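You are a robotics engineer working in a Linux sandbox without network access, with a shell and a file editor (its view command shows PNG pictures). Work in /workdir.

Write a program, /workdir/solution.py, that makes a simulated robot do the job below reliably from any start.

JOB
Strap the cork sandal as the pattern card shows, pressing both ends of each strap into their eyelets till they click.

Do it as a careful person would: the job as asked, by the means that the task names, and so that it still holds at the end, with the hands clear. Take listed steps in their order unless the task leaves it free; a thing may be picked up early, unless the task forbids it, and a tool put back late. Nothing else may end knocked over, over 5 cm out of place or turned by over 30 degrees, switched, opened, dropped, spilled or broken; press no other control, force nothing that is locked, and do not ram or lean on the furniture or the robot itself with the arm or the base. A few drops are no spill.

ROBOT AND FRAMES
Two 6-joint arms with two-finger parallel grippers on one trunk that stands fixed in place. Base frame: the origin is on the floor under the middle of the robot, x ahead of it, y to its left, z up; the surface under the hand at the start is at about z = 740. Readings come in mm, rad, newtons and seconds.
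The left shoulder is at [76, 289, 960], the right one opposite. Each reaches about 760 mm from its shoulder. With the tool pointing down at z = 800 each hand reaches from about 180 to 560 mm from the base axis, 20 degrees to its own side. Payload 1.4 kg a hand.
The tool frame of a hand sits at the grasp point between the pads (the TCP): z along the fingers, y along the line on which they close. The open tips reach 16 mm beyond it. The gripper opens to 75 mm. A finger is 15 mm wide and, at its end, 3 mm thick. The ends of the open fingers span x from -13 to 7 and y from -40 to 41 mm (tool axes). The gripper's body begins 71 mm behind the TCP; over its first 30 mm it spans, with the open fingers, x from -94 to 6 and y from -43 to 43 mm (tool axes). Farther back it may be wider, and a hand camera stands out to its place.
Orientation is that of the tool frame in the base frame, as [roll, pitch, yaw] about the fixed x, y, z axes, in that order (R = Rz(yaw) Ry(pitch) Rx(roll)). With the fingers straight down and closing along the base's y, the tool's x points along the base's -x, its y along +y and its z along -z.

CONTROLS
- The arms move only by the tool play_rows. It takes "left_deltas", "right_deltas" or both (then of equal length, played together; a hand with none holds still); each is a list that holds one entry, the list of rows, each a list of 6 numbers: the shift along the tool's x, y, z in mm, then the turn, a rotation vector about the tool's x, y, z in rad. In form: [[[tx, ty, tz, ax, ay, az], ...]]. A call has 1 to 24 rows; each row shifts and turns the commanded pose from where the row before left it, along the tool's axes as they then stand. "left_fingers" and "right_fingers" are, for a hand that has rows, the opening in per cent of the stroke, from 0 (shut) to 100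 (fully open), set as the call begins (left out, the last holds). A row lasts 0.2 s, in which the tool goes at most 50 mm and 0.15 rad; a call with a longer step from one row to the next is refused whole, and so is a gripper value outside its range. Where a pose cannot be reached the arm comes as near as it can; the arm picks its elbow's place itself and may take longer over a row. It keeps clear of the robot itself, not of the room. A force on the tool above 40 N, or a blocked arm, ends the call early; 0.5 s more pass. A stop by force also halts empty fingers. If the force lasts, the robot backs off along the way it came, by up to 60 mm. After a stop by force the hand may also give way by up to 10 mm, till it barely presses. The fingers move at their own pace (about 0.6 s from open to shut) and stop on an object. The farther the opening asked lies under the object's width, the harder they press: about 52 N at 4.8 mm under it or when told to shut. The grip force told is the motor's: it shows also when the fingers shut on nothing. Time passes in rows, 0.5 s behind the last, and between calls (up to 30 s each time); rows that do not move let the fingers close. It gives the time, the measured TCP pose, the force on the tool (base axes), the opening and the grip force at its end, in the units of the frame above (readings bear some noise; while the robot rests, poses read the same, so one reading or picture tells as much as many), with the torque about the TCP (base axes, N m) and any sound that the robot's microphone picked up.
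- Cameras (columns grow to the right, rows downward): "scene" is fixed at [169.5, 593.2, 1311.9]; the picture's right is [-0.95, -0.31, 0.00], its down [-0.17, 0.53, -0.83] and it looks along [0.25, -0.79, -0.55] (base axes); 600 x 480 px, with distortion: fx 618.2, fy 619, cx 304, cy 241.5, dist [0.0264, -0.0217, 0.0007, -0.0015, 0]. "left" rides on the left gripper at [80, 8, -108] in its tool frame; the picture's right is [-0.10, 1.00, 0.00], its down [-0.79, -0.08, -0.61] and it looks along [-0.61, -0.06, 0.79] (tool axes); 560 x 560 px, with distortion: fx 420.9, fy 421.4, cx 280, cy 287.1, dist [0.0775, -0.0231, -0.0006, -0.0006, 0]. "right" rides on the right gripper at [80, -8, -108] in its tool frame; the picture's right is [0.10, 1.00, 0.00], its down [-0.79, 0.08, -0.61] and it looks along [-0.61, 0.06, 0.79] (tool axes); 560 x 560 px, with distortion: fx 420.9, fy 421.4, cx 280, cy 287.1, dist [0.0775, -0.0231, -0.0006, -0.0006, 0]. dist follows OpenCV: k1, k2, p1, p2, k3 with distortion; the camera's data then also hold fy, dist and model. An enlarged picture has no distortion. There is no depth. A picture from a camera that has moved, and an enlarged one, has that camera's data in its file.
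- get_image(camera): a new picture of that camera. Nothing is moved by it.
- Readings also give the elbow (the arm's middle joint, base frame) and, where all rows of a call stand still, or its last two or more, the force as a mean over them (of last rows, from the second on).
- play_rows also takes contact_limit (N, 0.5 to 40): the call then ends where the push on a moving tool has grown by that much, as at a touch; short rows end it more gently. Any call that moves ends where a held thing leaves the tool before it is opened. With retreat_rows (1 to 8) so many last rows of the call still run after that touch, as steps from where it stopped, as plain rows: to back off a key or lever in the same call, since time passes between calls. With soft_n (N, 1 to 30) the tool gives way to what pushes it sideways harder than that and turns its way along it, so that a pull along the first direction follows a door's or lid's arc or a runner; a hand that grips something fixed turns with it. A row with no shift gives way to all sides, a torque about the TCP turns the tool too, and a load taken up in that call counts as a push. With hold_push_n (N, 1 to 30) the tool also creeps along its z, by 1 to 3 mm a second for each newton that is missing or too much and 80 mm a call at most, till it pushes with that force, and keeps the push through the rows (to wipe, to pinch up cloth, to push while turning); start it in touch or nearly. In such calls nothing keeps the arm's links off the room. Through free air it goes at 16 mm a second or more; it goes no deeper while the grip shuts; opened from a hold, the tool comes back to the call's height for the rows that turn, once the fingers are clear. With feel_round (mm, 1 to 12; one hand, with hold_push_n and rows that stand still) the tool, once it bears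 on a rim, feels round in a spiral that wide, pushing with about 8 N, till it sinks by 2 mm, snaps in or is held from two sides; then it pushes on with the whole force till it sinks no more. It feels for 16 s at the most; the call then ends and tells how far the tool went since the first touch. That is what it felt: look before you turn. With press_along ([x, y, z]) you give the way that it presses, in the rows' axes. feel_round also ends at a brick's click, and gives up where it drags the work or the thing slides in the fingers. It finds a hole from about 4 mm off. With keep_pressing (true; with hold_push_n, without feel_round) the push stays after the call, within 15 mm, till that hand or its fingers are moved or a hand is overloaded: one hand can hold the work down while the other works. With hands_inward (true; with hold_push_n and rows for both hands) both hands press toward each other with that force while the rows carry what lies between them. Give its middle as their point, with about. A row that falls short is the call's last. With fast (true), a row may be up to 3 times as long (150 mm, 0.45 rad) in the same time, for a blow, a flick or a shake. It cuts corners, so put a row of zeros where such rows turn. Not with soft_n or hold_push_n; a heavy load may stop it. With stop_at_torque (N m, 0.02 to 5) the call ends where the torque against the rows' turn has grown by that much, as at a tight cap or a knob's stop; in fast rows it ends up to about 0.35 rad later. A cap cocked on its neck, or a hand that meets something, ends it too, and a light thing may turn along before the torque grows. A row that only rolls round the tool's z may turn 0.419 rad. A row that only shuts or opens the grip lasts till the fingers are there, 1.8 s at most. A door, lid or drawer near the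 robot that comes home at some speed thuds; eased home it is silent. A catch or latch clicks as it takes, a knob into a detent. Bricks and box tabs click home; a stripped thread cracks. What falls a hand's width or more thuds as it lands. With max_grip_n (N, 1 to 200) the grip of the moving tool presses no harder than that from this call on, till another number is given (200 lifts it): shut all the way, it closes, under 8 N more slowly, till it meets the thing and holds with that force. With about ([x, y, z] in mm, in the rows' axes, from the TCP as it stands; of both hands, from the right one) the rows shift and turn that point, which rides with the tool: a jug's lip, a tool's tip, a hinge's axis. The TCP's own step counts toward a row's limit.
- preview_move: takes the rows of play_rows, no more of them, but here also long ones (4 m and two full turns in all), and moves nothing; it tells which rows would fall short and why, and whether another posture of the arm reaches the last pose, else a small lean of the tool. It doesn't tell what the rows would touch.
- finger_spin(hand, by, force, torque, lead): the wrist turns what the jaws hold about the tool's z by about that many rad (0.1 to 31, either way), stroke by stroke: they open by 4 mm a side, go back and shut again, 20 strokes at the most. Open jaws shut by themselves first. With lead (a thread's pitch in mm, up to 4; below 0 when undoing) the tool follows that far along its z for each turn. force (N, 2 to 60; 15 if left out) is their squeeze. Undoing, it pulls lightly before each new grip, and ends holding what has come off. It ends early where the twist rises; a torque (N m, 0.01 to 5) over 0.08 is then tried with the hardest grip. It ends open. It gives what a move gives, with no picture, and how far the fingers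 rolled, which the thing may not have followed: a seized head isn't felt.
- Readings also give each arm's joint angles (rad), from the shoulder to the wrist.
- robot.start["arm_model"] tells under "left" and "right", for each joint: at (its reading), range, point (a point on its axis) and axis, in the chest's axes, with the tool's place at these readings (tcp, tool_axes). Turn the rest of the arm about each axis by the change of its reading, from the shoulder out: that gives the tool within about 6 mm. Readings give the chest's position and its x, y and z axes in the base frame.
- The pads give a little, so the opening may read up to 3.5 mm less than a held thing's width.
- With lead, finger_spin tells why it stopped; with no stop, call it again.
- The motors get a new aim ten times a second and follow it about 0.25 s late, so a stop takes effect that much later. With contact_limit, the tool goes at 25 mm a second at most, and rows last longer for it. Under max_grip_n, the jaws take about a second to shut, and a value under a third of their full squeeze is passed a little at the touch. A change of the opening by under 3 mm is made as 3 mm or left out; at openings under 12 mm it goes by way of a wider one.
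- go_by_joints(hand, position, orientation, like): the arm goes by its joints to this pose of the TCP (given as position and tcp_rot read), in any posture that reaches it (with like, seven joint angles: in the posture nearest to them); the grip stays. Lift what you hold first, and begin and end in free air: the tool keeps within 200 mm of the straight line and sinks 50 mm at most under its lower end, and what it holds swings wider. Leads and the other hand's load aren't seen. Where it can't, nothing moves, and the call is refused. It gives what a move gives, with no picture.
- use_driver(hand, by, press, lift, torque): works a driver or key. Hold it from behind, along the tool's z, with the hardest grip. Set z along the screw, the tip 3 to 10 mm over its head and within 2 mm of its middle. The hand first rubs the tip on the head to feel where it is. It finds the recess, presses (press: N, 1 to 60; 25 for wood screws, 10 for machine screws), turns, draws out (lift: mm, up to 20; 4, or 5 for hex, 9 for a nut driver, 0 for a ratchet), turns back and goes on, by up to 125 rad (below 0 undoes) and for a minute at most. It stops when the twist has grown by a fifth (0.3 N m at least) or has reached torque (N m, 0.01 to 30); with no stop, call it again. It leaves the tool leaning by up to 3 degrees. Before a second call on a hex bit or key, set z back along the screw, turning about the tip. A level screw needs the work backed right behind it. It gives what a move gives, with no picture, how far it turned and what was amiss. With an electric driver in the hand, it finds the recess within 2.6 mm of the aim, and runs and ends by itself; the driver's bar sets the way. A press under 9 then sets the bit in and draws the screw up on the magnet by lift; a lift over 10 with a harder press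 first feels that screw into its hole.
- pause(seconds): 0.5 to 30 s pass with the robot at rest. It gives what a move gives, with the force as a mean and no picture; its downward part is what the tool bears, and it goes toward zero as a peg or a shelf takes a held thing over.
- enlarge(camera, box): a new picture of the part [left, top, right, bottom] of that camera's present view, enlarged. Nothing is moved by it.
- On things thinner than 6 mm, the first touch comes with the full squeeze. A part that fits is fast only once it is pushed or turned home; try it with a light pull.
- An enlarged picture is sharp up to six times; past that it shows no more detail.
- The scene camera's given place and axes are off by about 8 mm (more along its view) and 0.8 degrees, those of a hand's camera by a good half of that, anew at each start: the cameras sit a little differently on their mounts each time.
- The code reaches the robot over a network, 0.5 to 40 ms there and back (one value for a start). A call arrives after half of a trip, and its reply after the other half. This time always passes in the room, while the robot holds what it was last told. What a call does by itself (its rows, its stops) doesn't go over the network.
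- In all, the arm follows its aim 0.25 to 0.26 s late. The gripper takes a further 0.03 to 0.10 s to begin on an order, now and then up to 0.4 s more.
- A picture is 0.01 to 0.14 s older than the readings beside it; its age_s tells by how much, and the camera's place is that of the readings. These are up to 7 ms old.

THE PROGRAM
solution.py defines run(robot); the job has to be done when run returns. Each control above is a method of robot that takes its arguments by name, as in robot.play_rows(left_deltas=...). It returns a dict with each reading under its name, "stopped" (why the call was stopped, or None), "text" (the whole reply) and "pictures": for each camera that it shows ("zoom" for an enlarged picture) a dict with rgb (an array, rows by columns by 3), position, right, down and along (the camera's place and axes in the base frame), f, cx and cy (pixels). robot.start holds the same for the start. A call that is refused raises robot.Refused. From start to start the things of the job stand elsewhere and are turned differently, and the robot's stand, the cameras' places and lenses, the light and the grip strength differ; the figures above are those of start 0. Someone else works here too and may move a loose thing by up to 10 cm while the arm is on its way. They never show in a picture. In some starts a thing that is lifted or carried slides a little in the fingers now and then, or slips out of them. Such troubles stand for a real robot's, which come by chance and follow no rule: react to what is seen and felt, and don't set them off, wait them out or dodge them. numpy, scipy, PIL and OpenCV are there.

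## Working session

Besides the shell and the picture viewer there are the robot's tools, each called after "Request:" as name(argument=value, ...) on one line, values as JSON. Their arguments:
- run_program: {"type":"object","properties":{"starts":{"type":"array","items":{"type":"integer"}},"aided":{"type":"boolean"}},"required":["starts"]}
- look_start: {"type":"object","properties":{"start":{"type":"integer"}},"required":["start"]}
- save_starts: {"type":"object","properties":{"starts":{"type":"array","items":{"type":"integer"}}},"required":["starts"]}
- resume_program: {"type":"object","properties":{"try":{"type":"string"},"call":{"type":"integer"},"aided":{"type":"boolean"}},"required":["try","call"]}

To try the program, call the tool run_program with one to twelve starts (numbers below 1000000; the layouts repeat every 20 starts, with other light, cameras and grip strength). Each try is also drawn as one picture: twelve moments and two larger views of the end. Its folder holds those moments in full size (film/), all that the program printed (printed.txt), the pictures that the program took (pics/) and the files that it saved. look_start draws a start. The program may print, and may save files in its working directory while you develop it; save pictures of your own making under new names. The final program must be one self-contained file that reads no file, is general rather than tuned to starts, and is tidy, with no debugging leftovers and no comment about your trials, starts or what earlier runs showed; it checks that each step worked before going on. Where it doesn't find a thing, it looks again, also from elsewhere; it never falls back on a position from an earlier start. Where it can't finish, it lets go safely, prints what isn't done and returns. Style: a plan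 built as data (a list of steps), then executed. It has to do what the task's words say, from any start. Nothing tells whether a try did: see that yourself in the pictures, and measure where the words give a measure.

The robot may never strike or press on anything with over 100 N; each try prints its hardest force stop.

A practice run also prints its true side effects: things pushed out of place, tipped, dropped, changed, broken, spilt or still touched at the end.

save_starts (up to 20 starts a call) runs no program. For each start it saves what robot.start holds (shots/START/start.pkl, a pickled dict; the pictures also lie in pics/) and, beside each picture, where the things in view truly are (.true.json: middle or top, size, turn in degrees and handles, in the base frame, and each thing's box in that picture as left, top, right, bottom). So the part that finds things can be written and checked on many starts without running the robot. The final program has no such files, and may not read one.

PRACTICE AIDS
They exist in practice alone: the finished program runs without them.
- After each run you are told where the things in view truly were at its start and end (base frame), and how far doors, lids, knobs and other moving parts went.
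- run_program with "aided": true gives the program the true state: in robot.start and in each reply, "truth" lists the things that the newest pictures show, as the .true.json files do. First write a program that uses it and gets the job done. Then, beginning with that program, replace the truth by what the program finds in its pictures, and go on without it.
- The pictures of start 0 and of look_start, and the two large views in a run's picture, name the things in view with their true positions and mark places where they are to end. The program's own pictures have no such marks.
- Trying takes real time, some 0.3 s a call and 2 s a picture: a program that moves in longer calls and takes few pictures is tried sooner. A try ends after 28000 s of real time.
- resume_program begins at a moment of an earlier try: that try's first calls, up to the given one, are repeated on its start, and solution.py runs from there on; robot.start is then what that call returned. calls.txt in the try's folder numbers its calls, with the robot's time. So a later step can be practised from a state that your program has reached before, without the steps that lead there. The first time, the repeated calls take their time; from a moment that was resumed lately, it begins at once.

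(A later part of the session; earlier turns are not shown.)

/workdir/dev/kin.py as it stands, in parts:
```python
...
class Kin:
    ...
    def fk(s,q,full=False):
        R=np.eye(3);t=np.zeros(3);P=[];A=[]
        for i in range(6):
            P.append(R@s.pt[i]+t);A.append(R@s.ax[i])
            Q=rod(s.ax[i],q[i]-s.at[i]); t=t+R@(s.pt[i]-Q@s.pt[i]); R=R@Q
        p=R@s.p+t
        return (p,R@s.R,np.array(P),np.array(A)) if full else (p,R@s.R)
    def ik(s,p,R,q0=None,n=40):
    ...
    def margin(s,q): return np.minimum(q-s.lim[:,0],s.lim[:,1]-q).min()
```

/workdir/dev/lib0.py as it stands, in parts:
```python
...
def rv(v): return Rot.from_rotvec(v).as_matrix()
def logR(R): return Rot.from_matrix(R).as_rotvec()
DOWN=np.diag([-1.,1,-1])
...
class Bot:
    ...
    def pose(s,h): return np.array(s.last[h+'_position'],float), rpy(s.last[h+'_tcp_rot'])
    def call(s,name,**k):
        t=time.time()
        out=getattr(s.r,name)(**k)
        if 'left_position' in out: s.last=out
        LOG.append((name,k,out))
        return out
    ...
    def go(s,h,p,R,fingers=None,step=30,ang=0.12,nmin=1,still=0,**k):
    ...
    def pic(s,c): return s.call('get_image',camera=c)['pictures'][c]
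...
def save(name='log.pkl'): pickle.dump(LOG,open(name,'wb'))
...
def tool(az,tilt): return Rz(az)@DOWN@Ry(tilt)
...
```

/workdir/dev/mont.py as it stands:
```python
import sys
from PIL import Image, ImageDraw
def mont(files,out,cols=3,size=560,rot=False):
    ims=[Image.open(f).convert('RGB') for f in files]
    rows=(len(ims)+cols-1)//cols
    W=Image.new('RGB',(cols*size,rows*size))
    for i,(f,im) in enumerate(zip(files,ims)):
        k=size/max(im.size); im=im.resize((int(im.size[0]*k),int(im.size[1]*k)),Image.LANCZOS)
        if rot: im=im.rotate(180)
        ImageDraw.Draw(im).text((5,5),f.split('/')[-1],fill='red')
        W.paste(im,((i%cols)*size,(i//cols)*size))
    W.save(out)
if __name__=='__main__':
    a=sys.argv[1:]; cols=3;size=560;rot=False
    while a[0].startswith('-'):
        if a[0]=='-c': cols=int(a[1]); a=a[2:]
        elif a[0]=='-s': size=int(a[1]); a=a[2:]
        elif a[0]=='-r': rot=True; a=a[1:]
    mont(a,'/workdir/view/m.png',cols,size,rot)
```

Request:
run_program(starts=[0], aided=true)

```text
start 0: the program ran to its end; ended at 15 s after 20 calls; force stops 0; side effects: sa white strap is still touched; picture: runs/004_start0/film.png
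truly, at the start (base frame, mm): red strap middle [291.0, -170.0, 744.0]; red strap end middle [215.0, -192.0, 746.0], turned -73.0 degrees; red strap end middle [366.0, -147.0, 746.0], turned -73.0 degrees; white strap middle [290.0, 94.0, 744.0]; white strap end middle [203.0, 106.0, 746.0], turned -98.0 degrees; white strap end middle [378.0, 82.0, 746.0], turned -98.0 degrees; green strap middle [424.0, -238.0, 744.0]; green strap end middle [326.0, -235.0, 746.0], turned -92.0 degrees; green strap end middle [522.0, -240.0, 746.0], turned -92.0 degrees; black strap middle [317.0, 39.0, 743.0]; black strap end middle [211.0, 6.0, 746.0], turned -73.0 degrees; black strap end middle [422.0, 72.0, 746.0], turned -73.0 degrees; heel plate middle [324.0, 214.0, 759.0], turned 180.0 degrees; heel tip middle [246.0, 214.0, 762.0], turned 180.0 degrees; block heel middle [399.0, 214.0, 764.0], turned 180.0 degrees; cork sandal sole middle [335.0, -69.0, 760.0], turned 0.0 degrees
truly, at the end (base frame, mm): red strap middle [291.0, -170.0, 744.0]; red strap end middle [215.0, -192.0, 746.0], turned -73.0 degrees; red strap end middle [366.0, -147.0, 746.0], turned -73.0 degrees; white strap middle [273.0, 94.0, 882.0]; white strap end middle [227.0, 102.0, 812.0], turned 56.0 degrees; white strap end middle [346.0, 82.0, 917.0], turned 77.0 degrees; green strap middle [424.0, -238.0, 744.0]; green strap end middle [326.0, -235.0, 746.0], turned -92.0 degrees; green strap end middle [522.0, -240.0, 746.0], turned -92.0 degrees; black strap middle [317.0, 39.0, 743.0]; black strap end middle [211.0, 6.0, 746.0], turned -73.0 degrees; black strap end middle [422.0, 72.0, 746.0], turned -73.0 degrees; heel plate middle [324.0, 214.0, 759.0], turned 180.0 degrees; heel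 tip middle [246.0, 214.0, 762.0], turned 180.0 degrees; block heel middle [399.0, 214.0, 764.0], turned 180.0 degrees; cork sandal sole middle [335.0, -69.0, 760.0], turned 0.0 degrees
left cmd [335  78 850] err [ 0.2 -0.8  0.5] [-0.2  0.1  0.3] F [0.9, 0.4, 2.2] w 33.6 q [0.621, 0.552, 0.0, 1.642, 0.948, 1.567, 0.487] t 1.6 []
left cmd [335  78 770] err [-1.2 -0.1  1.3] [-0.2  0.1  0.3] F [0.2, -0.2, 2.1] w 33.6 q [0.621, 0.695, 0.0, 1.758, 0.689, 1.567, 0.487] t 2.7 []
STOP stopped in row 4 (left hand): the force on the tool changed by as much as was asked; the commanded pose now lies on the row's line, as far along as the tool got
left cmd [335  78 750] err [-0.9 -1.3  7.6] [0.1 0.4 0.1] F [5.3, -2.8, 2.4] w 33.6 q [0.623, 0.735, 0.0, 1.756, 0.658, 1.567, 0.485] t 4.2 []
left cmd [334.1  76.7 758.1] err [ 0.5 -1.3 -0.7] [-0.7  0.1  0.2] F [4.1, -2.5, 0.9] w 3.1 q [0.623, 0.73, 0.0, 1.765, 0.642, 1.56, 0.487] t 5.7 []
left cmd [334.1  76.7 807.6] err [-0.7  1.1 -2.5] [-0.3  0.2  0. ] F [-0.4, -0.7, -2.6] w 3.1 q [0.621, 0.623, 0.0, 1.726, 0.792, 1.564, 0.482] t 7.1 []
[('w', [210.0, 104.0, 747.0], -79.0, 67), ('w', [376.0, 82.0, 793.0], -97.0, 89)]
left cmd [314.1  76.7 857.6] err [-0.2  0.3 -0.6] [-0.3  0.1 -0.5] F [1.0, 1.1, -3.4] w 3.1 q [0.654, 0.482, 0.0, 1.721, 0.937, 1.566, 0.506] t 8.4 []
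[('w', [225.0, 100.0, 752.0], 19.0, 31), ('w', [357.0, 82.0, 847.0], 70.0, 97)]
left cmd [304.1  76.7 927.6] err [-0.8  1.4 -1.5] [-0.3  0.1 -0.5] F [1.0, 0.0, -2.4] w 3.1 q [0.67, 0.377, 0.0, 1.59, 1.175, 1.566, 0.52] t 10.0 []
[('w', [235.0, 101.0, 808.0], 55.0, 19), ('w', [346.0, 82.0, 917.0], 77.0, 100)]
[('w', [228.0, 102.0, 812.0], 56.0, 24), ('w', [346.0, 82.0, 917.0], 77.0, 100)]
[('w', [227.0, 102.0, 812.0], 56.0, 24), ('w', [346.0, 82.0, 917.0], 77.0, 100)]
[('w', [227.0, 102.0, 812.0], 56.0, 24), ('w', [346.0, 82.0, 917.0], 77.0, 100)]
[('w', [227.0, 102.0, 812.0], 56.0, 24), ('w', [346.0, 82.0, 917.0], 77.0, 100)]
```

```bash
cd /workdir; R=$(ls -d runs/* | tail -1); python3 dev/mont.py -s 440 $(ls $R/pics/*.png | grep -v 000_)
```

```text
(no output)
```

View /workdir/view/m.png

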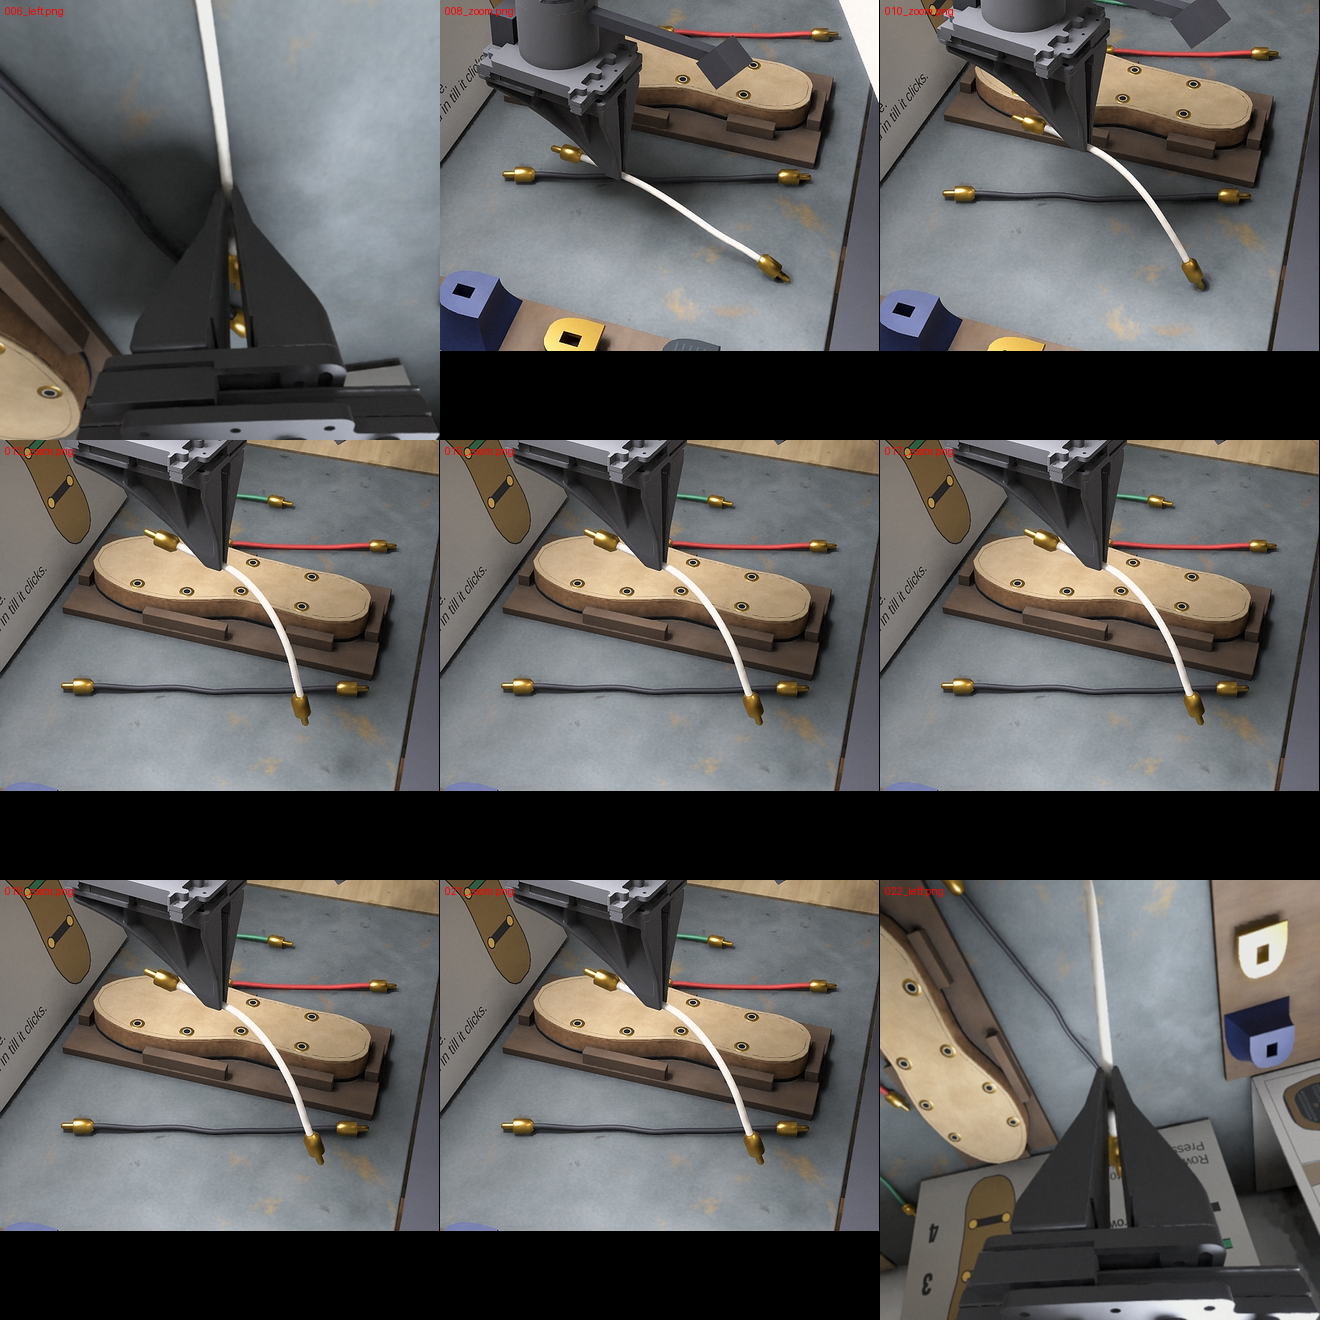

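```bash
cd /workdir; sed -e 's/^import.*//; s/^from.*//' dev/kin.py >> dev/lib0.py; cat >> dev/lib0.py <<'EOF'
def reach(K,p,R,q0=None,marg=0.1):
    for seed in range(3):
        q=K.at.copy() if q0 is None else np.array(q0)
        if seed: q[5]=(1.4 if seed==1 else -1.4); q[3]=0.4
        q,e=K.ik(np.array(p,float),R,q)
        if e<0.5 and K.margin(q)>marg: return q
    return None
def jgo(b,h,K,q1,fingers=None):
    q0,_=K.ik(*b.cmd[h],np.array(b.last[h+'_joint angles'])[J])
    n=2
    while True:
        P=[K.fk(q0+(q1-q0)*i/n) for i in range(n+1)]; P[0]=b.cmd[h]
        rows=[np.r_[P[i][1].T@(P[i+1][0]-P[i][0]),logR(P[i][1].T@P[i+1][1])] for i in range(n)]
        if max(np.linalg.norm(r[:3]) for r in rows)<40 and max(np.linalg.norm(r[3:]) for r in rows)<0.14: break
        n+=1
    rows=[[float(x) for x in r] for r in rows]
    for i in range(0,n,24):
        a={h+'_deltas':[rows[i:i+24]]}
        if fingers is not None: a[h+'_fingers']=fingers
        out=b.call('play_rows',**a)
        if out['stopped']: print('STOP',out['stopped'])
    b.cmd[h]=P[-1]
    return out
def truth(o,name): return [t for t in o['truth'] if t['name']==name]
EOF
cat > dev/e4.py <<'EOF'
def run(robot):
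    b=Bot(robot); rng=np.random.default_rng(1)
    S=np.array(truth(robot.start,'cork sandal sole')[0]['centre'])+[0,0,12]
    for h,sg in(('left',1),('right',-1)):
        K=Kin(robot.start,h); o='left' if h=='right' else 'right'
        b.go(o,[280,-sg*330,1000],DOWN)
        poses=[]
        while len(poses)<22:
            az=rng.uniform(-130,130); tilt=rng.uniform(-40,50); d=rng.uniform(200,330)
            R=tool(az,tilt)
            look=R@(np.array([-0.45,0,0.89])); p=S+[rng.uniform(-30,40),0,0]-d*look-R@[80,0,-108]
            if p[2]<830 or (p+R@[88,0,-118])[2]<850 or (p+R@[-94,0,-71])[0]>S[0]+130 or (p+R@[88,0,-118])[0]>S[0]+130 or p[0]>S[0]+100 or p[0]<200 or (p+R@[88,0,-118])[0]<170: continue
            q=reach(K,p,R)
            if q is not None: poses.append((q,az,tilt))
        poses.sort(key=lambda x:x[0][5])
        for q,az,tilt in poses:
            p,R=b.cmd[h]; b.go(h,[p[0],p[1],max(p[2],900)],R) if False else None
            out=jgo(b,h,K,q); b.pic(h)
            print(h,round(az),round(tilt),out[h+'_position'],np.round(np.array(out[h+'_position'])-b.cmd[h][0],1))
        jgo(b,h,K,K.at)
    save()
EOF
cat dev/lib0.py dev/e4.py > solution.py
```

```text
(no output)
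```

Request:
run_program(starts=[0,5], aided=true)

```text
start 0: the program ran to its end; ended at 70 s after 92 calls; force stops 0; side effects: none; picture: runs/005_start0/film.png
truly, at the start (base frame, mm): red strap middle [291.0, -170.0, 744.0]; red strap end middle [215.0, -192.0, 746.0], turned -73.0 degrees; red strap end middle [366.0, -147.0, 746.0], turned -73.0 degrees; white strap middle [290.0, 94.0, 744.0]; white strap end middle [203.0, 106.0, 746.0], turned -98.0 degrees; white strap end middle [378.0, 82.0, 746.0], turned -98.0 degrees; green strap middle [424.0, -238.0, 744.0]; green strap end middle [326.0, -235.0, 746.0], turned -92.0 degrees; green strap end middle [522.0, -240.0, 746.0], turned -92.0 degrees; black strap middle [317.0, 39.0, 743.0]; black strap end middle [211.0, 6.0, 746.0], turned -73.0 degrees; black strap end middle [422.0, 72.0, 746.0], turned -73.0 degrees; heel plate middle [324.0, 214.0, 759.0], turned 180.0 degrees; heel tip middle [246.0, 214.0, 762.0], turned 180.0 degrees; block heel middle [399.0, 214.0, 764.0], turned 180.0 degrees; cork sandal sole middle [335.0, -69.0, 760.0], turned 0.0 degrees
truly, at the end (base frame, mm): red strap middle [291.0, -170.0, 744.0]; red strap end middle [215.0, -192.0, 746.0], turned -73.0 degrees; red strap end middle [366.0, -147.0, 746.0], turned -73.0 degrees; white strap middle [290.0, 94.0, 744.0]; white strap end middle [203.0, 106.0, 746.0], turned -98.0 degrees; white strap end middle [378.0, 82.0, 746.0], turned -98.0 degrees; green strap middle [424.0, -238.0, 744.0]; green strap end middle [326.0, -235.0, 746.0], turned -92.0 degrees; green strap end middle [522.0, -240.0, 746.0], turned -92.0 degrees; black strap middle [317.0, 39.0, 743.0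]; black strap end middle [211.0, 6.0, 746.0], turned -73.0 degrees; black strap end middle [422.0, 72.0, 746.0], turned -73.0 degrees; heel tip middle [246.0, 214.0, 762.0], turned 180.0 degrees; parts board middle [325.0, 262.0, 752.0], turned -90.0 degrees; heel plate middle [324.0, 214.0, 759.0], turned 180.0 degrees; cork sandal sole middle [335.0, -69.0, 760.0], turned 0.0 degrees
1  0.1 -0.2] F [0.8, 0.9, 2.0] w 75.0 q [-0.112, -0.023, 0.0, 1.772, 1.395, 1.574, -0.11] t 1.6 []
left -125 -33 [375.3, -9.7, 841.1] [1.1 1.6 1.3]
left -121 -23 [398.4, 18.9, 886.1] [-0.3 -0.9 -2.5]
left -126 -13 [386.7, 18.5, 936.4] [ 0.7  0.1 -1.6]
left -118 -24 [370.6, -18.0, 848.0] [1.1 0.5 0.7]
left -120 8 [319.4, -53.0, 899.5] [-0.  -1.7  0.6]
left -110 4 [320.6, -54.6, 869.7] [ 0.9 -0.5  1.8]
left -99 -8 [351.8, -43.0, 848.9] [ 0.6  0.3 -1.2]
left -95 -4 [325.4, -41.2, 862.0] [-0.5 -0.  -1.9]
left -81 -5 [360.5, -39.0, 867.4] [ 1.4 -1.   0.8]
left -59 -39 [289.2, 42.9, 853.8] [0.6 1.9 0.2]
left -62 -16 [286.8, -19.3, 862.7] [ 0.4  1.3 -1.1]
left -56 -12 [317.0, -27.9, 869.3] [-0.9  0.1 -0.9]
left -49 -2 [292.1, -19.3, 935.6] [ 0.4  1.5 -0.1]
left -33 3 [309.8, -61.9, 859.4] [ 0.2 -0.1  1.9]
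left -32 -2 [291.2, -40.4, 916.0] [ 0.2 -0.3 -1. ]
left -13 -7 [292.4, -63.4, 854.0] [-1.3 -0.5  1.9]
left 6 -12 [313.1, -74.6, 879.5] [-1.2 -0.1  1.3]
left 16 -5 [279.2, -87.3, 929.3] [-0.5  1.3  1.4]
left 44 22 [317.6, -57.5, 863.0] [-0.3  0.5  1.3]
left 31 -17 [313.0, -103.5, 873.4] [-1.2  0.2  0.6]
left 37 -6 [305.2, -94.1, 880.8] [-0.2  1.  -1.6]
left 63 19 [308.9, -66.5, 918.4] [ 0.8  1.2 -1. ]
left cmd [ 280  330 1000] err [-0.1  0.3 -0.1] [0.1 0.3 0.3] F [1.0, -0.2, -1.8] w 75.0 q [-0.113, -0.019, 0.0, 1.766, 1.398, 1.574, -0.108] t 36.0 []
right 87 -35 [352.1, -213.6, 874.2] [-1.3 -1.3  0.8]
right 96 -22 [336.1, -115.9, 841.0] [-1.4 -1.2 -0.9]
right 93 -20 [370.9, -116.8, 848.8] [-0.4  1.4 -0.2]
right 128 25 [296.2, -54.4, 951.0] [-1.1  0.3 -1. ]
right 110 20 [333.9, -60.1, 863.9] [ 2.  -2.1  2. ]
right 79 -16 [353.1, -123.7, 862.4] [ 0.3 -1.8 -1.1]
right 64 -29 [306.9, -185.4, 887.1] [ 0.1 -1.1 -0.9]
right 82 2 [321.0, -90.9, 875.1] [-0.8  0.3  0.6]
right 57 -4 [352.8, -100.0, 872.9] [-0.7 -1.7  0. ]
right 55 -20 [305.8, -122.6, 861.0] [-0.  -0.7 -1.4]
right 56 10 [361.8, -79.3, 895.4] [0.  0.8 0.2]
right 47 0 [330.6, -95.1, 888.9] [-0.  -0.3 -1. ]
right 39 13 [312.9, -66.6, 850.4] [ 1.5  0.2 -0.3]
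right -2 7 [319.9, -68.3, 899.8] [-0.5  0.1 -1.3]
right 4 -13 [297.9, -72.0, 853.9] [-1.7 -0.3 -1.7]
right -16 17 [353.0, -70.2, 890.4] [-1.5 -0.6 -0.2]
right -32 16 [306.1, -70.0, 905.0] [ 0.4 -2.2 -0.5]
right -50 6 [322.2, -58.1, 874.3] [-1. -0. -0.]
right -75 30 [376.8, -97.7, 874.2] [ 0.3 -1.3  0.6]
right -98 47 [351.6, -142.8, 909.2] [-1.1  0.6 -2.1]
right -89 28 [329.5, -93.7, 878.3] [-1.2  0.4 -0.6]
right -84 16 [321.8, -74.2, 866.1] [-0.9  0.4 -1. ]

start 5: the program ran to its end; ended at 79 s after 92 calls; force stops 0; side effects: none; picture: runs/005_start5/film.png
truly, at the start (base frame, mm): red strap middle [468.0, -138.0, 744.0]; red strap end middle [390.0, -154.0, 746.0], turned -78.0 degrees; red strap end middle [545.0, -122.0, 746.0], turned -78.0 degrees; white strap middle [439.0, 154.0, 744.0]; white strap end middle [353.0, 137.0, 746.0], turned -79.0 degrees; white strap end middle [526.0, 171.0, 746.0], turned -79.0 degrees; green strap middle [437.0, -217.0, 744.0]; green strap end middle [339.0, -219.0, 746.0], turned -89.0 degrees; green strap end middle [535.0, -214.0, 746.0], turned -89.0 degrees; black strap middle [421.0, 77.0, 743.0]; black strap end middle [311.0, 71.0, 746.0], turned -87.0 degrees; black strap end middle [532.0, 83.0, 746.0], turned -87.0 degrees; heel tip middle [346.0, 264.0, 762.0], turned 180.0 degrees; cork sandal sole middle [435.0, -19.0, 760.0], turned 0.0 degrees; heel plate middle [424.0, 264.0, 759.0], turned 180.0 degrees; block heel middle [499.0, 264.0, 764.0], turned 180.0 degrees
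truly, at the end (base frame, mm): red strap middle [468.0, -138.0, 744.0]; red strap end middle [390.0, -154.0, 746.0], turned -78.0 degrees; red strap end middle [545.0, -122.0, 746.0], turned -78.0 degrees; white strap middle [439.0, 154.0, 744.0]; white strap end middle [353.0, 137.0, 746.0], turned -79.0 degrees; white strap end middle [526.0, 171.0, 746.0], turned -79.0 degrees; green strap middle [437.0, -217.0, 744.0]; green strap end middle [339.0, -219.0, 746.0], turned -89.0 degrees; green strap end middle [535.0, -214.0, 746.0], turned -89.0 degrees; black strap middle [421.0, 77.0, 743.0]; black strap end middle [311.0, 71.0, 746.0], turned -87.0 degrees; black strap end middle [532.0, 83.0, 746.0], turned -87.0 degrees; heel tip middle [346.0, 264.0, 762.0], turned 180.0 degrees; unsoled court shoe middle [425.0, 471.0, 830.0], turned -180.0 degrees; cork sandal sole middle [435.0, -19.0, 760.0], turned 0.0 degrees; heel plate middle [424.0, 264.0, 759.0], turned 180.0 degrees
0.1  1.2] [-0.4 -0.1 -0.1] F [-2.2, 0.8, -3.2] w 75.0 q [-0.11, -0.028, 0.0, 1.77, 1.398, 1.576, -0.11] t 2.0 []
left -125 -33 [474.8, 39.3, 841.8] [0.6 0.6 2. ]
left -118 -24 [469.4, 31.6, 846.0] [-0.1  0.1 -1.3]
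left -110 4 [419.7, -4.2, 869.4] [-0.  -0.1  1.5]
left -99 -8 [450.9, 8.6, 848.4] [-0.3  1.9 -1.7]
left -95 -4 [426.7, 7.9, 861.7] [ 0.8 -0.9 -2.2]
left -75 -28 [368.5, 123.0, 901.5] [ 0.8  1.9 -2.1]
left -59 -39 [388.6, 92.2, 854.2] [-0.   1.2  0.6]
left -62 -16 [387.4, 28.7, 863.9] [ 1.  -0.7  0.1]
left -56 -12 [417.4, 21.0, 870.7] [-0.5 -1.   0.5]
left -32 -2 [390.9, 9.4, 917.8] [-0.1 -0.5  0.8]
left -32 -11 [351.0, 23.4, 908.9] [ 0.4 -0.2 -0. ]
left -27 -39 [359.4, 19.5, 833.0] [-0.8  0.7 -0.4]
left -13 -7 [393.9, -12.8, 852.4] [0.2 0.1 0.3]
left -9 -32 [333.9, -1.7, 867.9] [-0.5 -0.4 -1.1]
left 6 -12 [415.4, -24.5, 877.3] [ 1.1  0.  -0.9]
left 39 13 [412.3, -17.0, 851.1] [ 0.9 -0.2  0.4]
left 44 22 [418.9, -8.1, 861.9] [ 1.  -0.1  0.2]
left 31 -17 [413.3, -54.2, 872.7] [-0.9 -0.5 -0.1]
left 37 -6 [405.6, -44.4, 880.7] [ 0.2  0.7 -1.7]
left 63 19 [408.3, -17.6, 917.5] [ 0.2  0.1 -1.9]
left 79 47 [449.2, 30.5, 847.1] [ 1.  -0.4  1.5]
left 66 -10 [418.6, -48.7, 855.5] [-0.5 -0.8  2.4]
left cmd [ 280  330 1000] err [-1.7  0.6 -1.5] [ 0.4 -0.3  0.2] F [-0.7, -0.5, -1.9] w 75.0 q [-0.112, -0.035, 0.0, 1.787, 1.384, 1.578, -0.11] t 40.5 []
right 105 -31 [458.4, -103.2, 854.6] [-0.9 -0.9  2.1]
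right 97 -28 [467.5, -139.4, 887.0] [-0.3  3.8 -1.7]
right 87 -35 [454.0, -162.4, 871.7] [ 0.6 -0.1 -1.7]
right 96 -22 [439.5, -64.1, 841.4] [ 2.   0.6 -0.5]
right 93 -20 [471.6, -68.1, 848.2] [ 0.3  0.1 -0.8]
right 102 -2 [412.9, -47.5, 867.9] [ 0.5  0.3 -3.7]
right 79 -16 [453.0, -72.5, 861.8] [ 0.2 -0.6 -1.7]
right 82 2 [422.1, -40.0, 874.2] [ 0.3  1.2 -0.3]
right 64 -29 [408.0, -135.1, 887.6] [ 1.2 -0.8 -0.4]
right 57 -4 [453.6, -47.8, 874.1] [0.1 0.5 1.2]
right 55 -20 [406.0, -72.2, 861.8] [ 0.2 -0.3 -0.6]
right 47 0 [429.7, -44.4, 891.4] [-1.   0.4  1.5]
right 9 -26 [367.4, -30.5, 851.1] [ 0.1 -1.3 -1.3]
right 4 -13 [401.2, -23.9, 855.6] [ 1.6 -2.2  0. ]
right -55 30 [433.6, -41.7, 840.3] [ 1.6 -0.8  0.2]
right -26 -8 [334.6, 22.4, 940.4] [ 1.5  1.1 -2.5]
right -50 6 [424.3, -7.3, 875.9] [1.1 0.8 1.6]
right -75 30 [476.2, -48.2, 873.5] [-0.3 -1.8 -0.1]
right -35 -35 [308.9, 51.2, 861.2] [-0.   1.  -2.1]
right -84 16 [421.8, -27.5, 865.6] [-0.9 -2.9 -1.5]
right -79 3 [443.1, 7.0, 889.6] [ 0.4 -0.1  1.4]
right -89 28 [430.7, -45.3, 878.0] [ 0.  -1.2 -1. ]
```

```bash
cd /workdir; ls runs; R=$(ls -d runs/* | tail -1); python3 dev/mont.py -s 280 -c 6 $(ls $R/pics/*.png | grep -v 000_ | head -30)
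```

```text
002_start0
003_start0
004_start0
005_start0
005_start5
```

View /workdir/view/m.png

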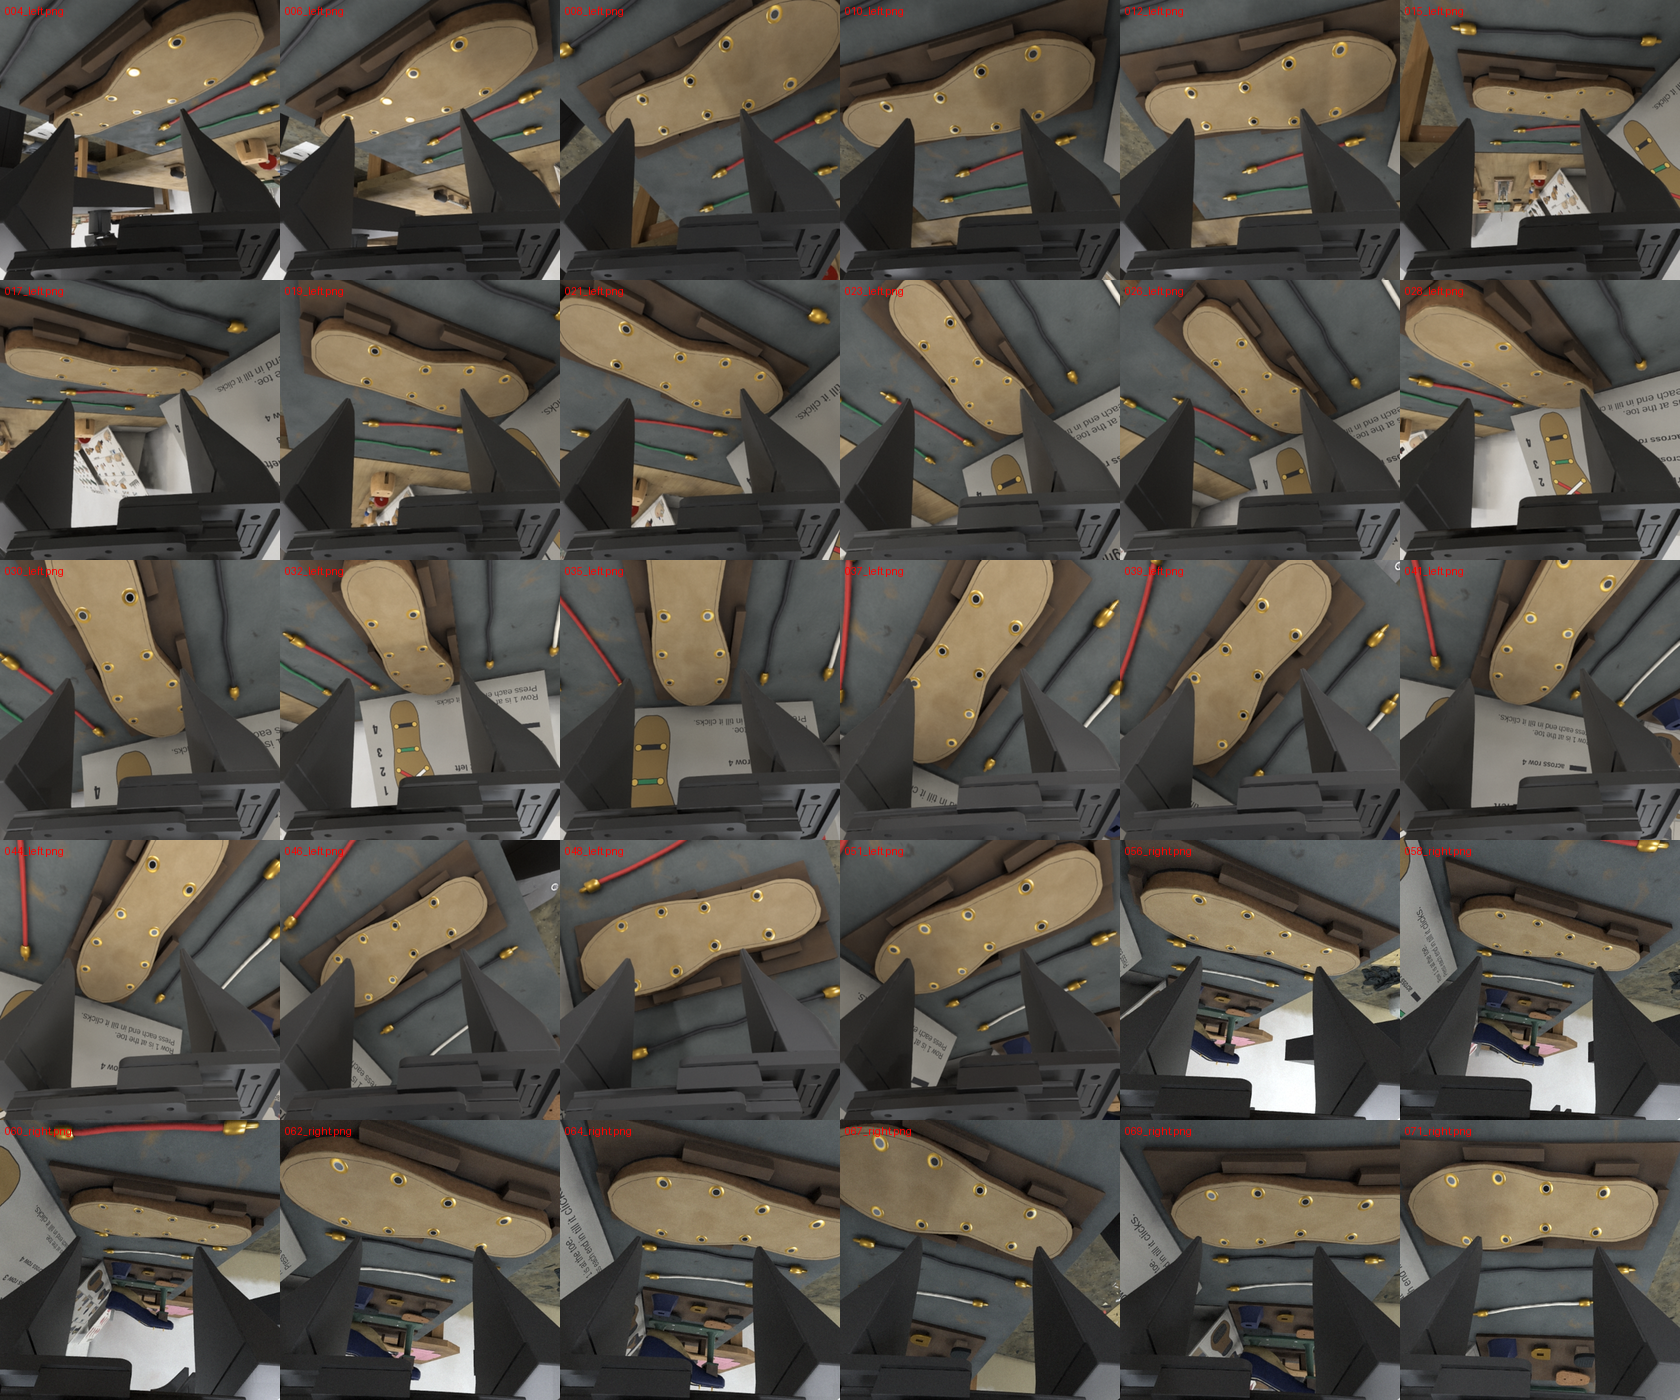

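```bash
cd /workdir; cat > dev/v0.py <<'EOF'
import sys; sys.path.insert(0,'/workdir/dev')
from lib0 import *
import cv2
def cam_of(pic):
    R=np.array([pic['right'],pic['down'],pic['along']],float).T; U,_,V=np.linalg.svd(R)
    return np.array(pic['position'],float),U@V
def project(pic,pose,P):
    d=(np.asarray(P,float)-pose[0])@pose[1]; x=d[...,0]/d[...,2]; y=d[...,1]/d[...,2]
    if 'dist' in pic:
        k1,k2,p1,p2,k3=pic['dist']; r=np.minimum(x*x+y*y,1.5); g=1+r*(k1+r*(k2+r*k3))
        x,y=x*g+2*p1*x*y+p2*(r+2*x*x),y*g+p1*(r+2*y*y)+2*p2*x*y
    return np.stack([pic['cx']+pic['f']*x,pic['cy']+pic.get('fy',pic['f'])*y],-1)
def rectify(pic,pose,c,z,hx,hy,res):
    X,Y=np.meshgrid(np.arange(-hx,hx+1e-6,res)+c[0],np.arange(hy,-hy-1e-6,-res)+c[1])
    uv=project(pic,pose,np.stack([X,Y,np.full_like(X,z)],-1)).astype(np.float32)
    return cv2.remap(pic['rgb'],uv[...,0],uv[...,1],cv2.INTER_CUBIC)
def views(run):
    L=pickle.load(open(run+'/log.pkl','rb')); out=[]; last=L[0][2]
    for n,k,o in L[1:]:
        if 'left_position' in o: last=o
        if n=='get_image': out.append((k['camera'],o['pictures'][k['camera']],last))
    return L[0][2],out
def show(im,name='m'): cv2.imwrite(f'/workdir/view/{name}.png',np.ascontiguousarray(im[...,::-1]))
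EOF
cat > dev/t2.py <<'EOF'
from v0 import *
st,V=views('runs/005_start5')
ims=[rectify(V[i][1],cam_of(V[i][1]),[435,-19],771,160,75,0.4) for i in (19,20,39,43,5,12)]
show(np.vstack([np.hstack(ims[i:i+2]) for i in (0,2,4)]))
EOF
python3 dev/t2.py
```

```text
(no output)
```

View /workdir/view/m.png

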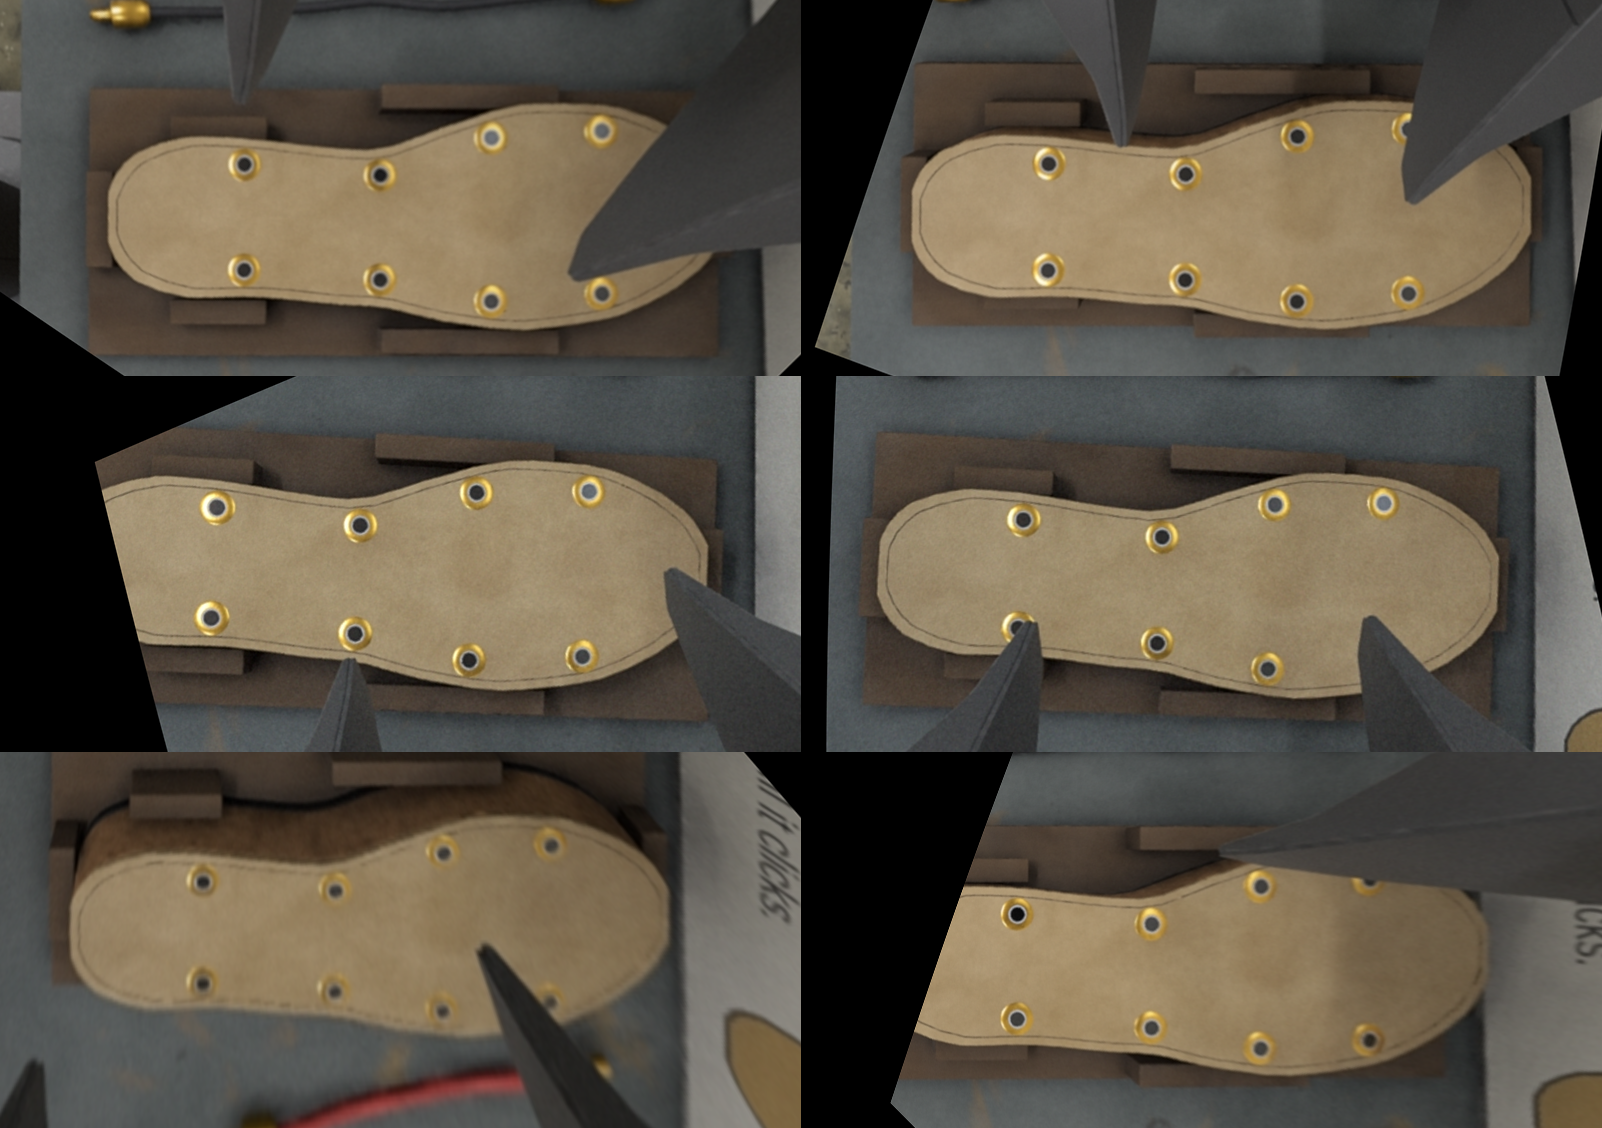

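```bash
cd /workdir; cat > dev/t3.py <<'EOF'
from v0 import *
from scipy.optimize import least_squares
from scipy.ndimage import map_coordinates, gaussian_filter1d
st,V=views('runs/005_start5')
# initial outline from two rectified views
im=rectify(V[20][1],cam_of(V[20][1]),[435,-19],771,160,75,0.4)
O0=np.array([(912,215),(912,190),(925,162),(950,144),(990,135),(1050,139),(1110,146),(1170,149),(1200,143),(1260,120),(1320,103),(1380,101),(1430,108),(1480,130),(1515,155),(1531,178),(1532,210),(1520,235),(1490,268),(1440,303),(1380,324),(1320,329),(1260,320),(1200,305),(1160,299),(1100,296),(1040,297),(990,297),(950,287),(925,268),(912,240)],float)
E0=np.array([(1410,130),(1408,294),(1297,136),(1297,301),(1185,174),(1185,280),(1049,163),(1048,270)],float)
f=lambda P:(P-[1222,215])*[0.3968,-0.3968]
O0=f(O0);E0=f(E0)
def resample(O,n):
    C=np.vstack([O,O[:1]]); s=np.r_[0,np.cumsum(np.linalg.norm(np.diff(C,axis=0),axis=1))]; t=np.linspace(0,s[-1],n,endpoint=False)
    return np.c_[np.interp(t,s,C[:,0]),np.interp(t,s,C[:,1])]
def normals(O):
    T=np.roll(O,-1,0)-np.roll(O,1,0); T/=np.linalg.norm(T,axis=1)[:,None]; N=np.c_[-T[:,1],T[:,0]]
    return N*np.sign(np.sum(N*O))
def chan(rgb): a=rgb.astype(np.float32); return a[...,0]-0.5*a[...,2]
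def P3(O,S,z=0): return np.c_[O+S[:2],np.full(len(O),S[2]+z)]
def move(pose,x,c): R=rv(x[3:6]); return R@(pose[0]-c)+c+x[:3],R@pose[1]
def coarse(pic,pose,S,O):
    g=chan(rectify(pic,pose,S,S[2],185,105,1.0)); valid=(rectify(dict(pic,rgb=np.ones((560,560),np.float32)),pose,S,S[2],185,105,1.0)>0.99).astype(np.uint8)
    g=cv2.GaussianBlur(g,(0,0),1.5); gx=cv2.Sobel(g,cv2.CV_32F,1,0)/8; gy=-cv2.Sobel(g,cv2.CV_32F,0,1)/8
    m=cv2.erode(valid,np.ones((7,7),np.uint8))/(np.hypot(gx,gy)+3); gx*=m; gy*=m; N=normals(O); best=(-1,)
    for a in np.radians(np.arange(-10,10.1,1.5)):
      for kx in (0.92,0.96,1,1.04,1.08):
        for ky in (0.88,0.94,1,1.06,1.12):
          A=rv([0,0,a])[:2,:2]@np.diag([kx,ky]); Q=O@A.T; n=N@A.T; sc=np.zeros((81,81),np.float32)
          for q,nn in zip(np.rint(Q[::2]).astype(int),n[::2]):
              r,c=105-q[1]-40,185+q[0]-40
              if r<0 or c<0 or r+81>211 or c+81>371: continue
              sc-=nn[0]*gx[r:r+81,c:c+81]+nn[1]*gy[r:r+81,c:c+81]
          i=np.unravel_index(sc.argmax(),sc.shape)
          if sc[i]>best[0]: best=(sc[i],Q+[i[1]-40,40-i[0]])
    uv=project(pic,pose,P3(best[1],S))
    x=least_squares(lambda x:np.r_[(project(pic,move(pose,x,S),P3(O,S))-uv).ravel(),x[:3]/3,x[3:]*100],np.zeros(6)).x
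    return move(pose,x,S)
def edges(pic,g,pose,S,O,w):
    u=project(pic,pose,P3(O,S)); T=np.roll(u,-1,0)-np.roll(u,1,0); T/=np.linalg.norm(T,axis=1)[:,None]; n=np.c_[-T[:,1],T[:,0]]
    n*=np.sign(np.sum(n*(project(pic,pose,P3(O+normals(O),S))-u),1))[:,None]
    t=np.arange(-w-2,w+2.01,0.25); prof=0
    for k in(-1,0,1):
        q=u[:,None]+n[:,None]*t[None,:,None]+k*T[:,None]; prof=prof+map_coordinates(g,[q[...,1],q[...,0]],order=3,prefilter=False,cval=np.nan)/3
    d=-gaussian_filter1d(prof,2,axis=1,order=1)[:,8:-8]*4; ok=np.isfinite(d).all(1); d=np.nan_to_num(d); i=np.clip(d.argmax(1),1,d.shape[1]-2); r=np.arange(len(d))
    a,b,c=d[r,i-1],d[r,i],d[r,i+1]; off=t[8:-8][i]+0.25*np.clip((a-c)/(2*(a-2*b+c)-1e-9),-1,1)
    return u+n*off[:,None],n,ok&(b>5)&(np.abs(off)<w-.3)
def fine(pic,pose0,pose,S,O,ws=(10,6,3,2)):
    g=chan(pic['rgb'])
    for w in ws:
        u,n,ok=edges(pic,g,pose,S,O,w)
        fn=lambda x:np.sum((project(pic,move(pose,x,S),P3(O,S))-u)*n,1)[ok]
        x=least_squares(fn,np.zeros(6),loss='cauchy',f_scale=w/6,x_scale=[1,1,1,.005,.005,.005]).x; r=fn(x); pose=move(pose,x,S)
    return pose,(u,n,ok),np.mean(np.abs(r)<0.7)*ok.mean()
def eyes(pic,pose,S,E):
    out=[]
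    for e in E:
        g=rectify(pic,pose,e+S[:2],S[2],8,8,0.1).astype(np.float32).sum(2); Y,X=np.mgrid[-45:46,-45:46]*0.1; r=np.hypot(X,Y)
        T=(np.exp(-((r-3.1)/0.5)**2)/1.5-np.clip((2.6-r)/.4,0,1)*(r>1.2)).astype(np.float32); T*=(r<4.4)
        sc=cv2.matchTemplate(g,T,cv2.TM_CCOEFF_NORMED,mask=((r<3.6)&(r>1.2)).astype(np.float32)); sc=np.nan_to_num(sc,posinf=0,neginf=0); i=np.unravel_index(sc.argmax(),sc.shape)
        p=e+np.array([i[1]-35,35-i[0]])*0.1; out.append(np.r_[project(pic,pose,P3(p[None],S))[0],sc[i]])
    return np.array(out)
if __name__=='__main__':
    O=resample(O0,150); E=E0; D=[]
    for run,S in(('runs/005_start0',[335,-69,772.]),('runs/005_start5',[435,-19,772.])):
        st,V=views(run); S=np.array(S)
        for h,pic,rd in V:
            p0=cam_of(pic); p=coarse(pic,p0,S,O); p,m,q=fine(pic,p0,p,S,O)
            D.append(dict(run=run,h=h,pic=pic,rd=rd,S=S,p0=p0,p=p,m=m,q=q))
    print(np.round([d['q'] for d in D],2))
    for it in range(4):
        N=normals(O); offs=[]
        for d in D:
            if d['q']<0.3: continue
            u,n,ok=d['m']; a=project(d['pic'],d['p'],P3(O,d['S'])); b=project(d['pic'],d['p'],P3(O+N,d['S']))
            k=np.sum((b-a)*n,1); o=np.sum((u-a)*n,1)/k; o[~ok|(k<1)]=np.nan; offs.append(o)
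        O=O+N*np.nan_to_num(np.nanmedian(offs,0))[:,None]
        for d in D: d['p'],d['m'],d['q']=fine(d['pic'],d['p0'],d['p'],d['S'],O,(4,2))
    print(np.round([d['q'] for d in D],2)); print(O.min(0),O.max(0))
    for d in D: d['e']=eyes(d['pic'],d['p'],d['S'],E)
    pickle.dump((O,E,D),open('dev/ba.pkl','wb'))
EOF
time python3 dev/t3.py
```

```text
[0.59 0.58 0.64 0.53 0.49 0.46 0.5  0.48 0.53 0.31 0.6  0.54 0.58 0.43
 0.61 0.49 0.41 0.5  0.45 0.46 0.51 0.55 0.71 0.58 0.51 0.61 0.49 0.53
 0.71 0.52 0.47 0.61 0.54 0.49 0.47 0.49 0.45 0.41 0.43 0.45 0.48 0.58
 0.55 0.52 0.53 0.5  0.41 0.51 0.52 0.71 0.65 0.54 0.49 0.54 0.53 0.54
 0.34 0.52 0.4  0.45 0.51 0.47 0.47 0.57 0.49 0.53 0.65 0.67 0.7  0.56
 0.47 0.55 0.49 0.53 0.65 0.47 0.52 0.47 0.45 0.45 0.47 0.62 0.41 0.47
 0.63 0.46 0.48 0.51]
[0.81 0.83 0.97 0.82 0.87 0.8  0.83 0.81 0.83 0.31 0.87 0.92 0.87 0.79
 0.97 0.85 0.71 0.82 0.78 0.71 0.7  0.9  0.93 0.85 0.84 0.97 0.85 0.85
 0.92 0.92 0.76 0.93 0.86 0.85 0.79 0.79 0.79 0.74 0.79 0.83 0.85 0.94
 0.91 0.95 0.85 0.88 0.77 0.83 0.86 0.93 0.77 0.87 0.84 0.83 0.79 0.79
 0.67 0.85 0.69 0.67 0.77 0.74 0.82 0.89 0.88 0.89 0.92 0.94 0.95 0.87
 0.78 0.82 0.81 0.93 0.97 0.76 0.82 0.68 0.75 0.75 0.81 0.96 0.79 0.79
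 0.84 0.89 0.88 0.92]
[-123.08916278  -44.05713114] [122.78884924  45.02114314]
real	0m55.207s
user	0m54.435s
sys	0m0.459s
```

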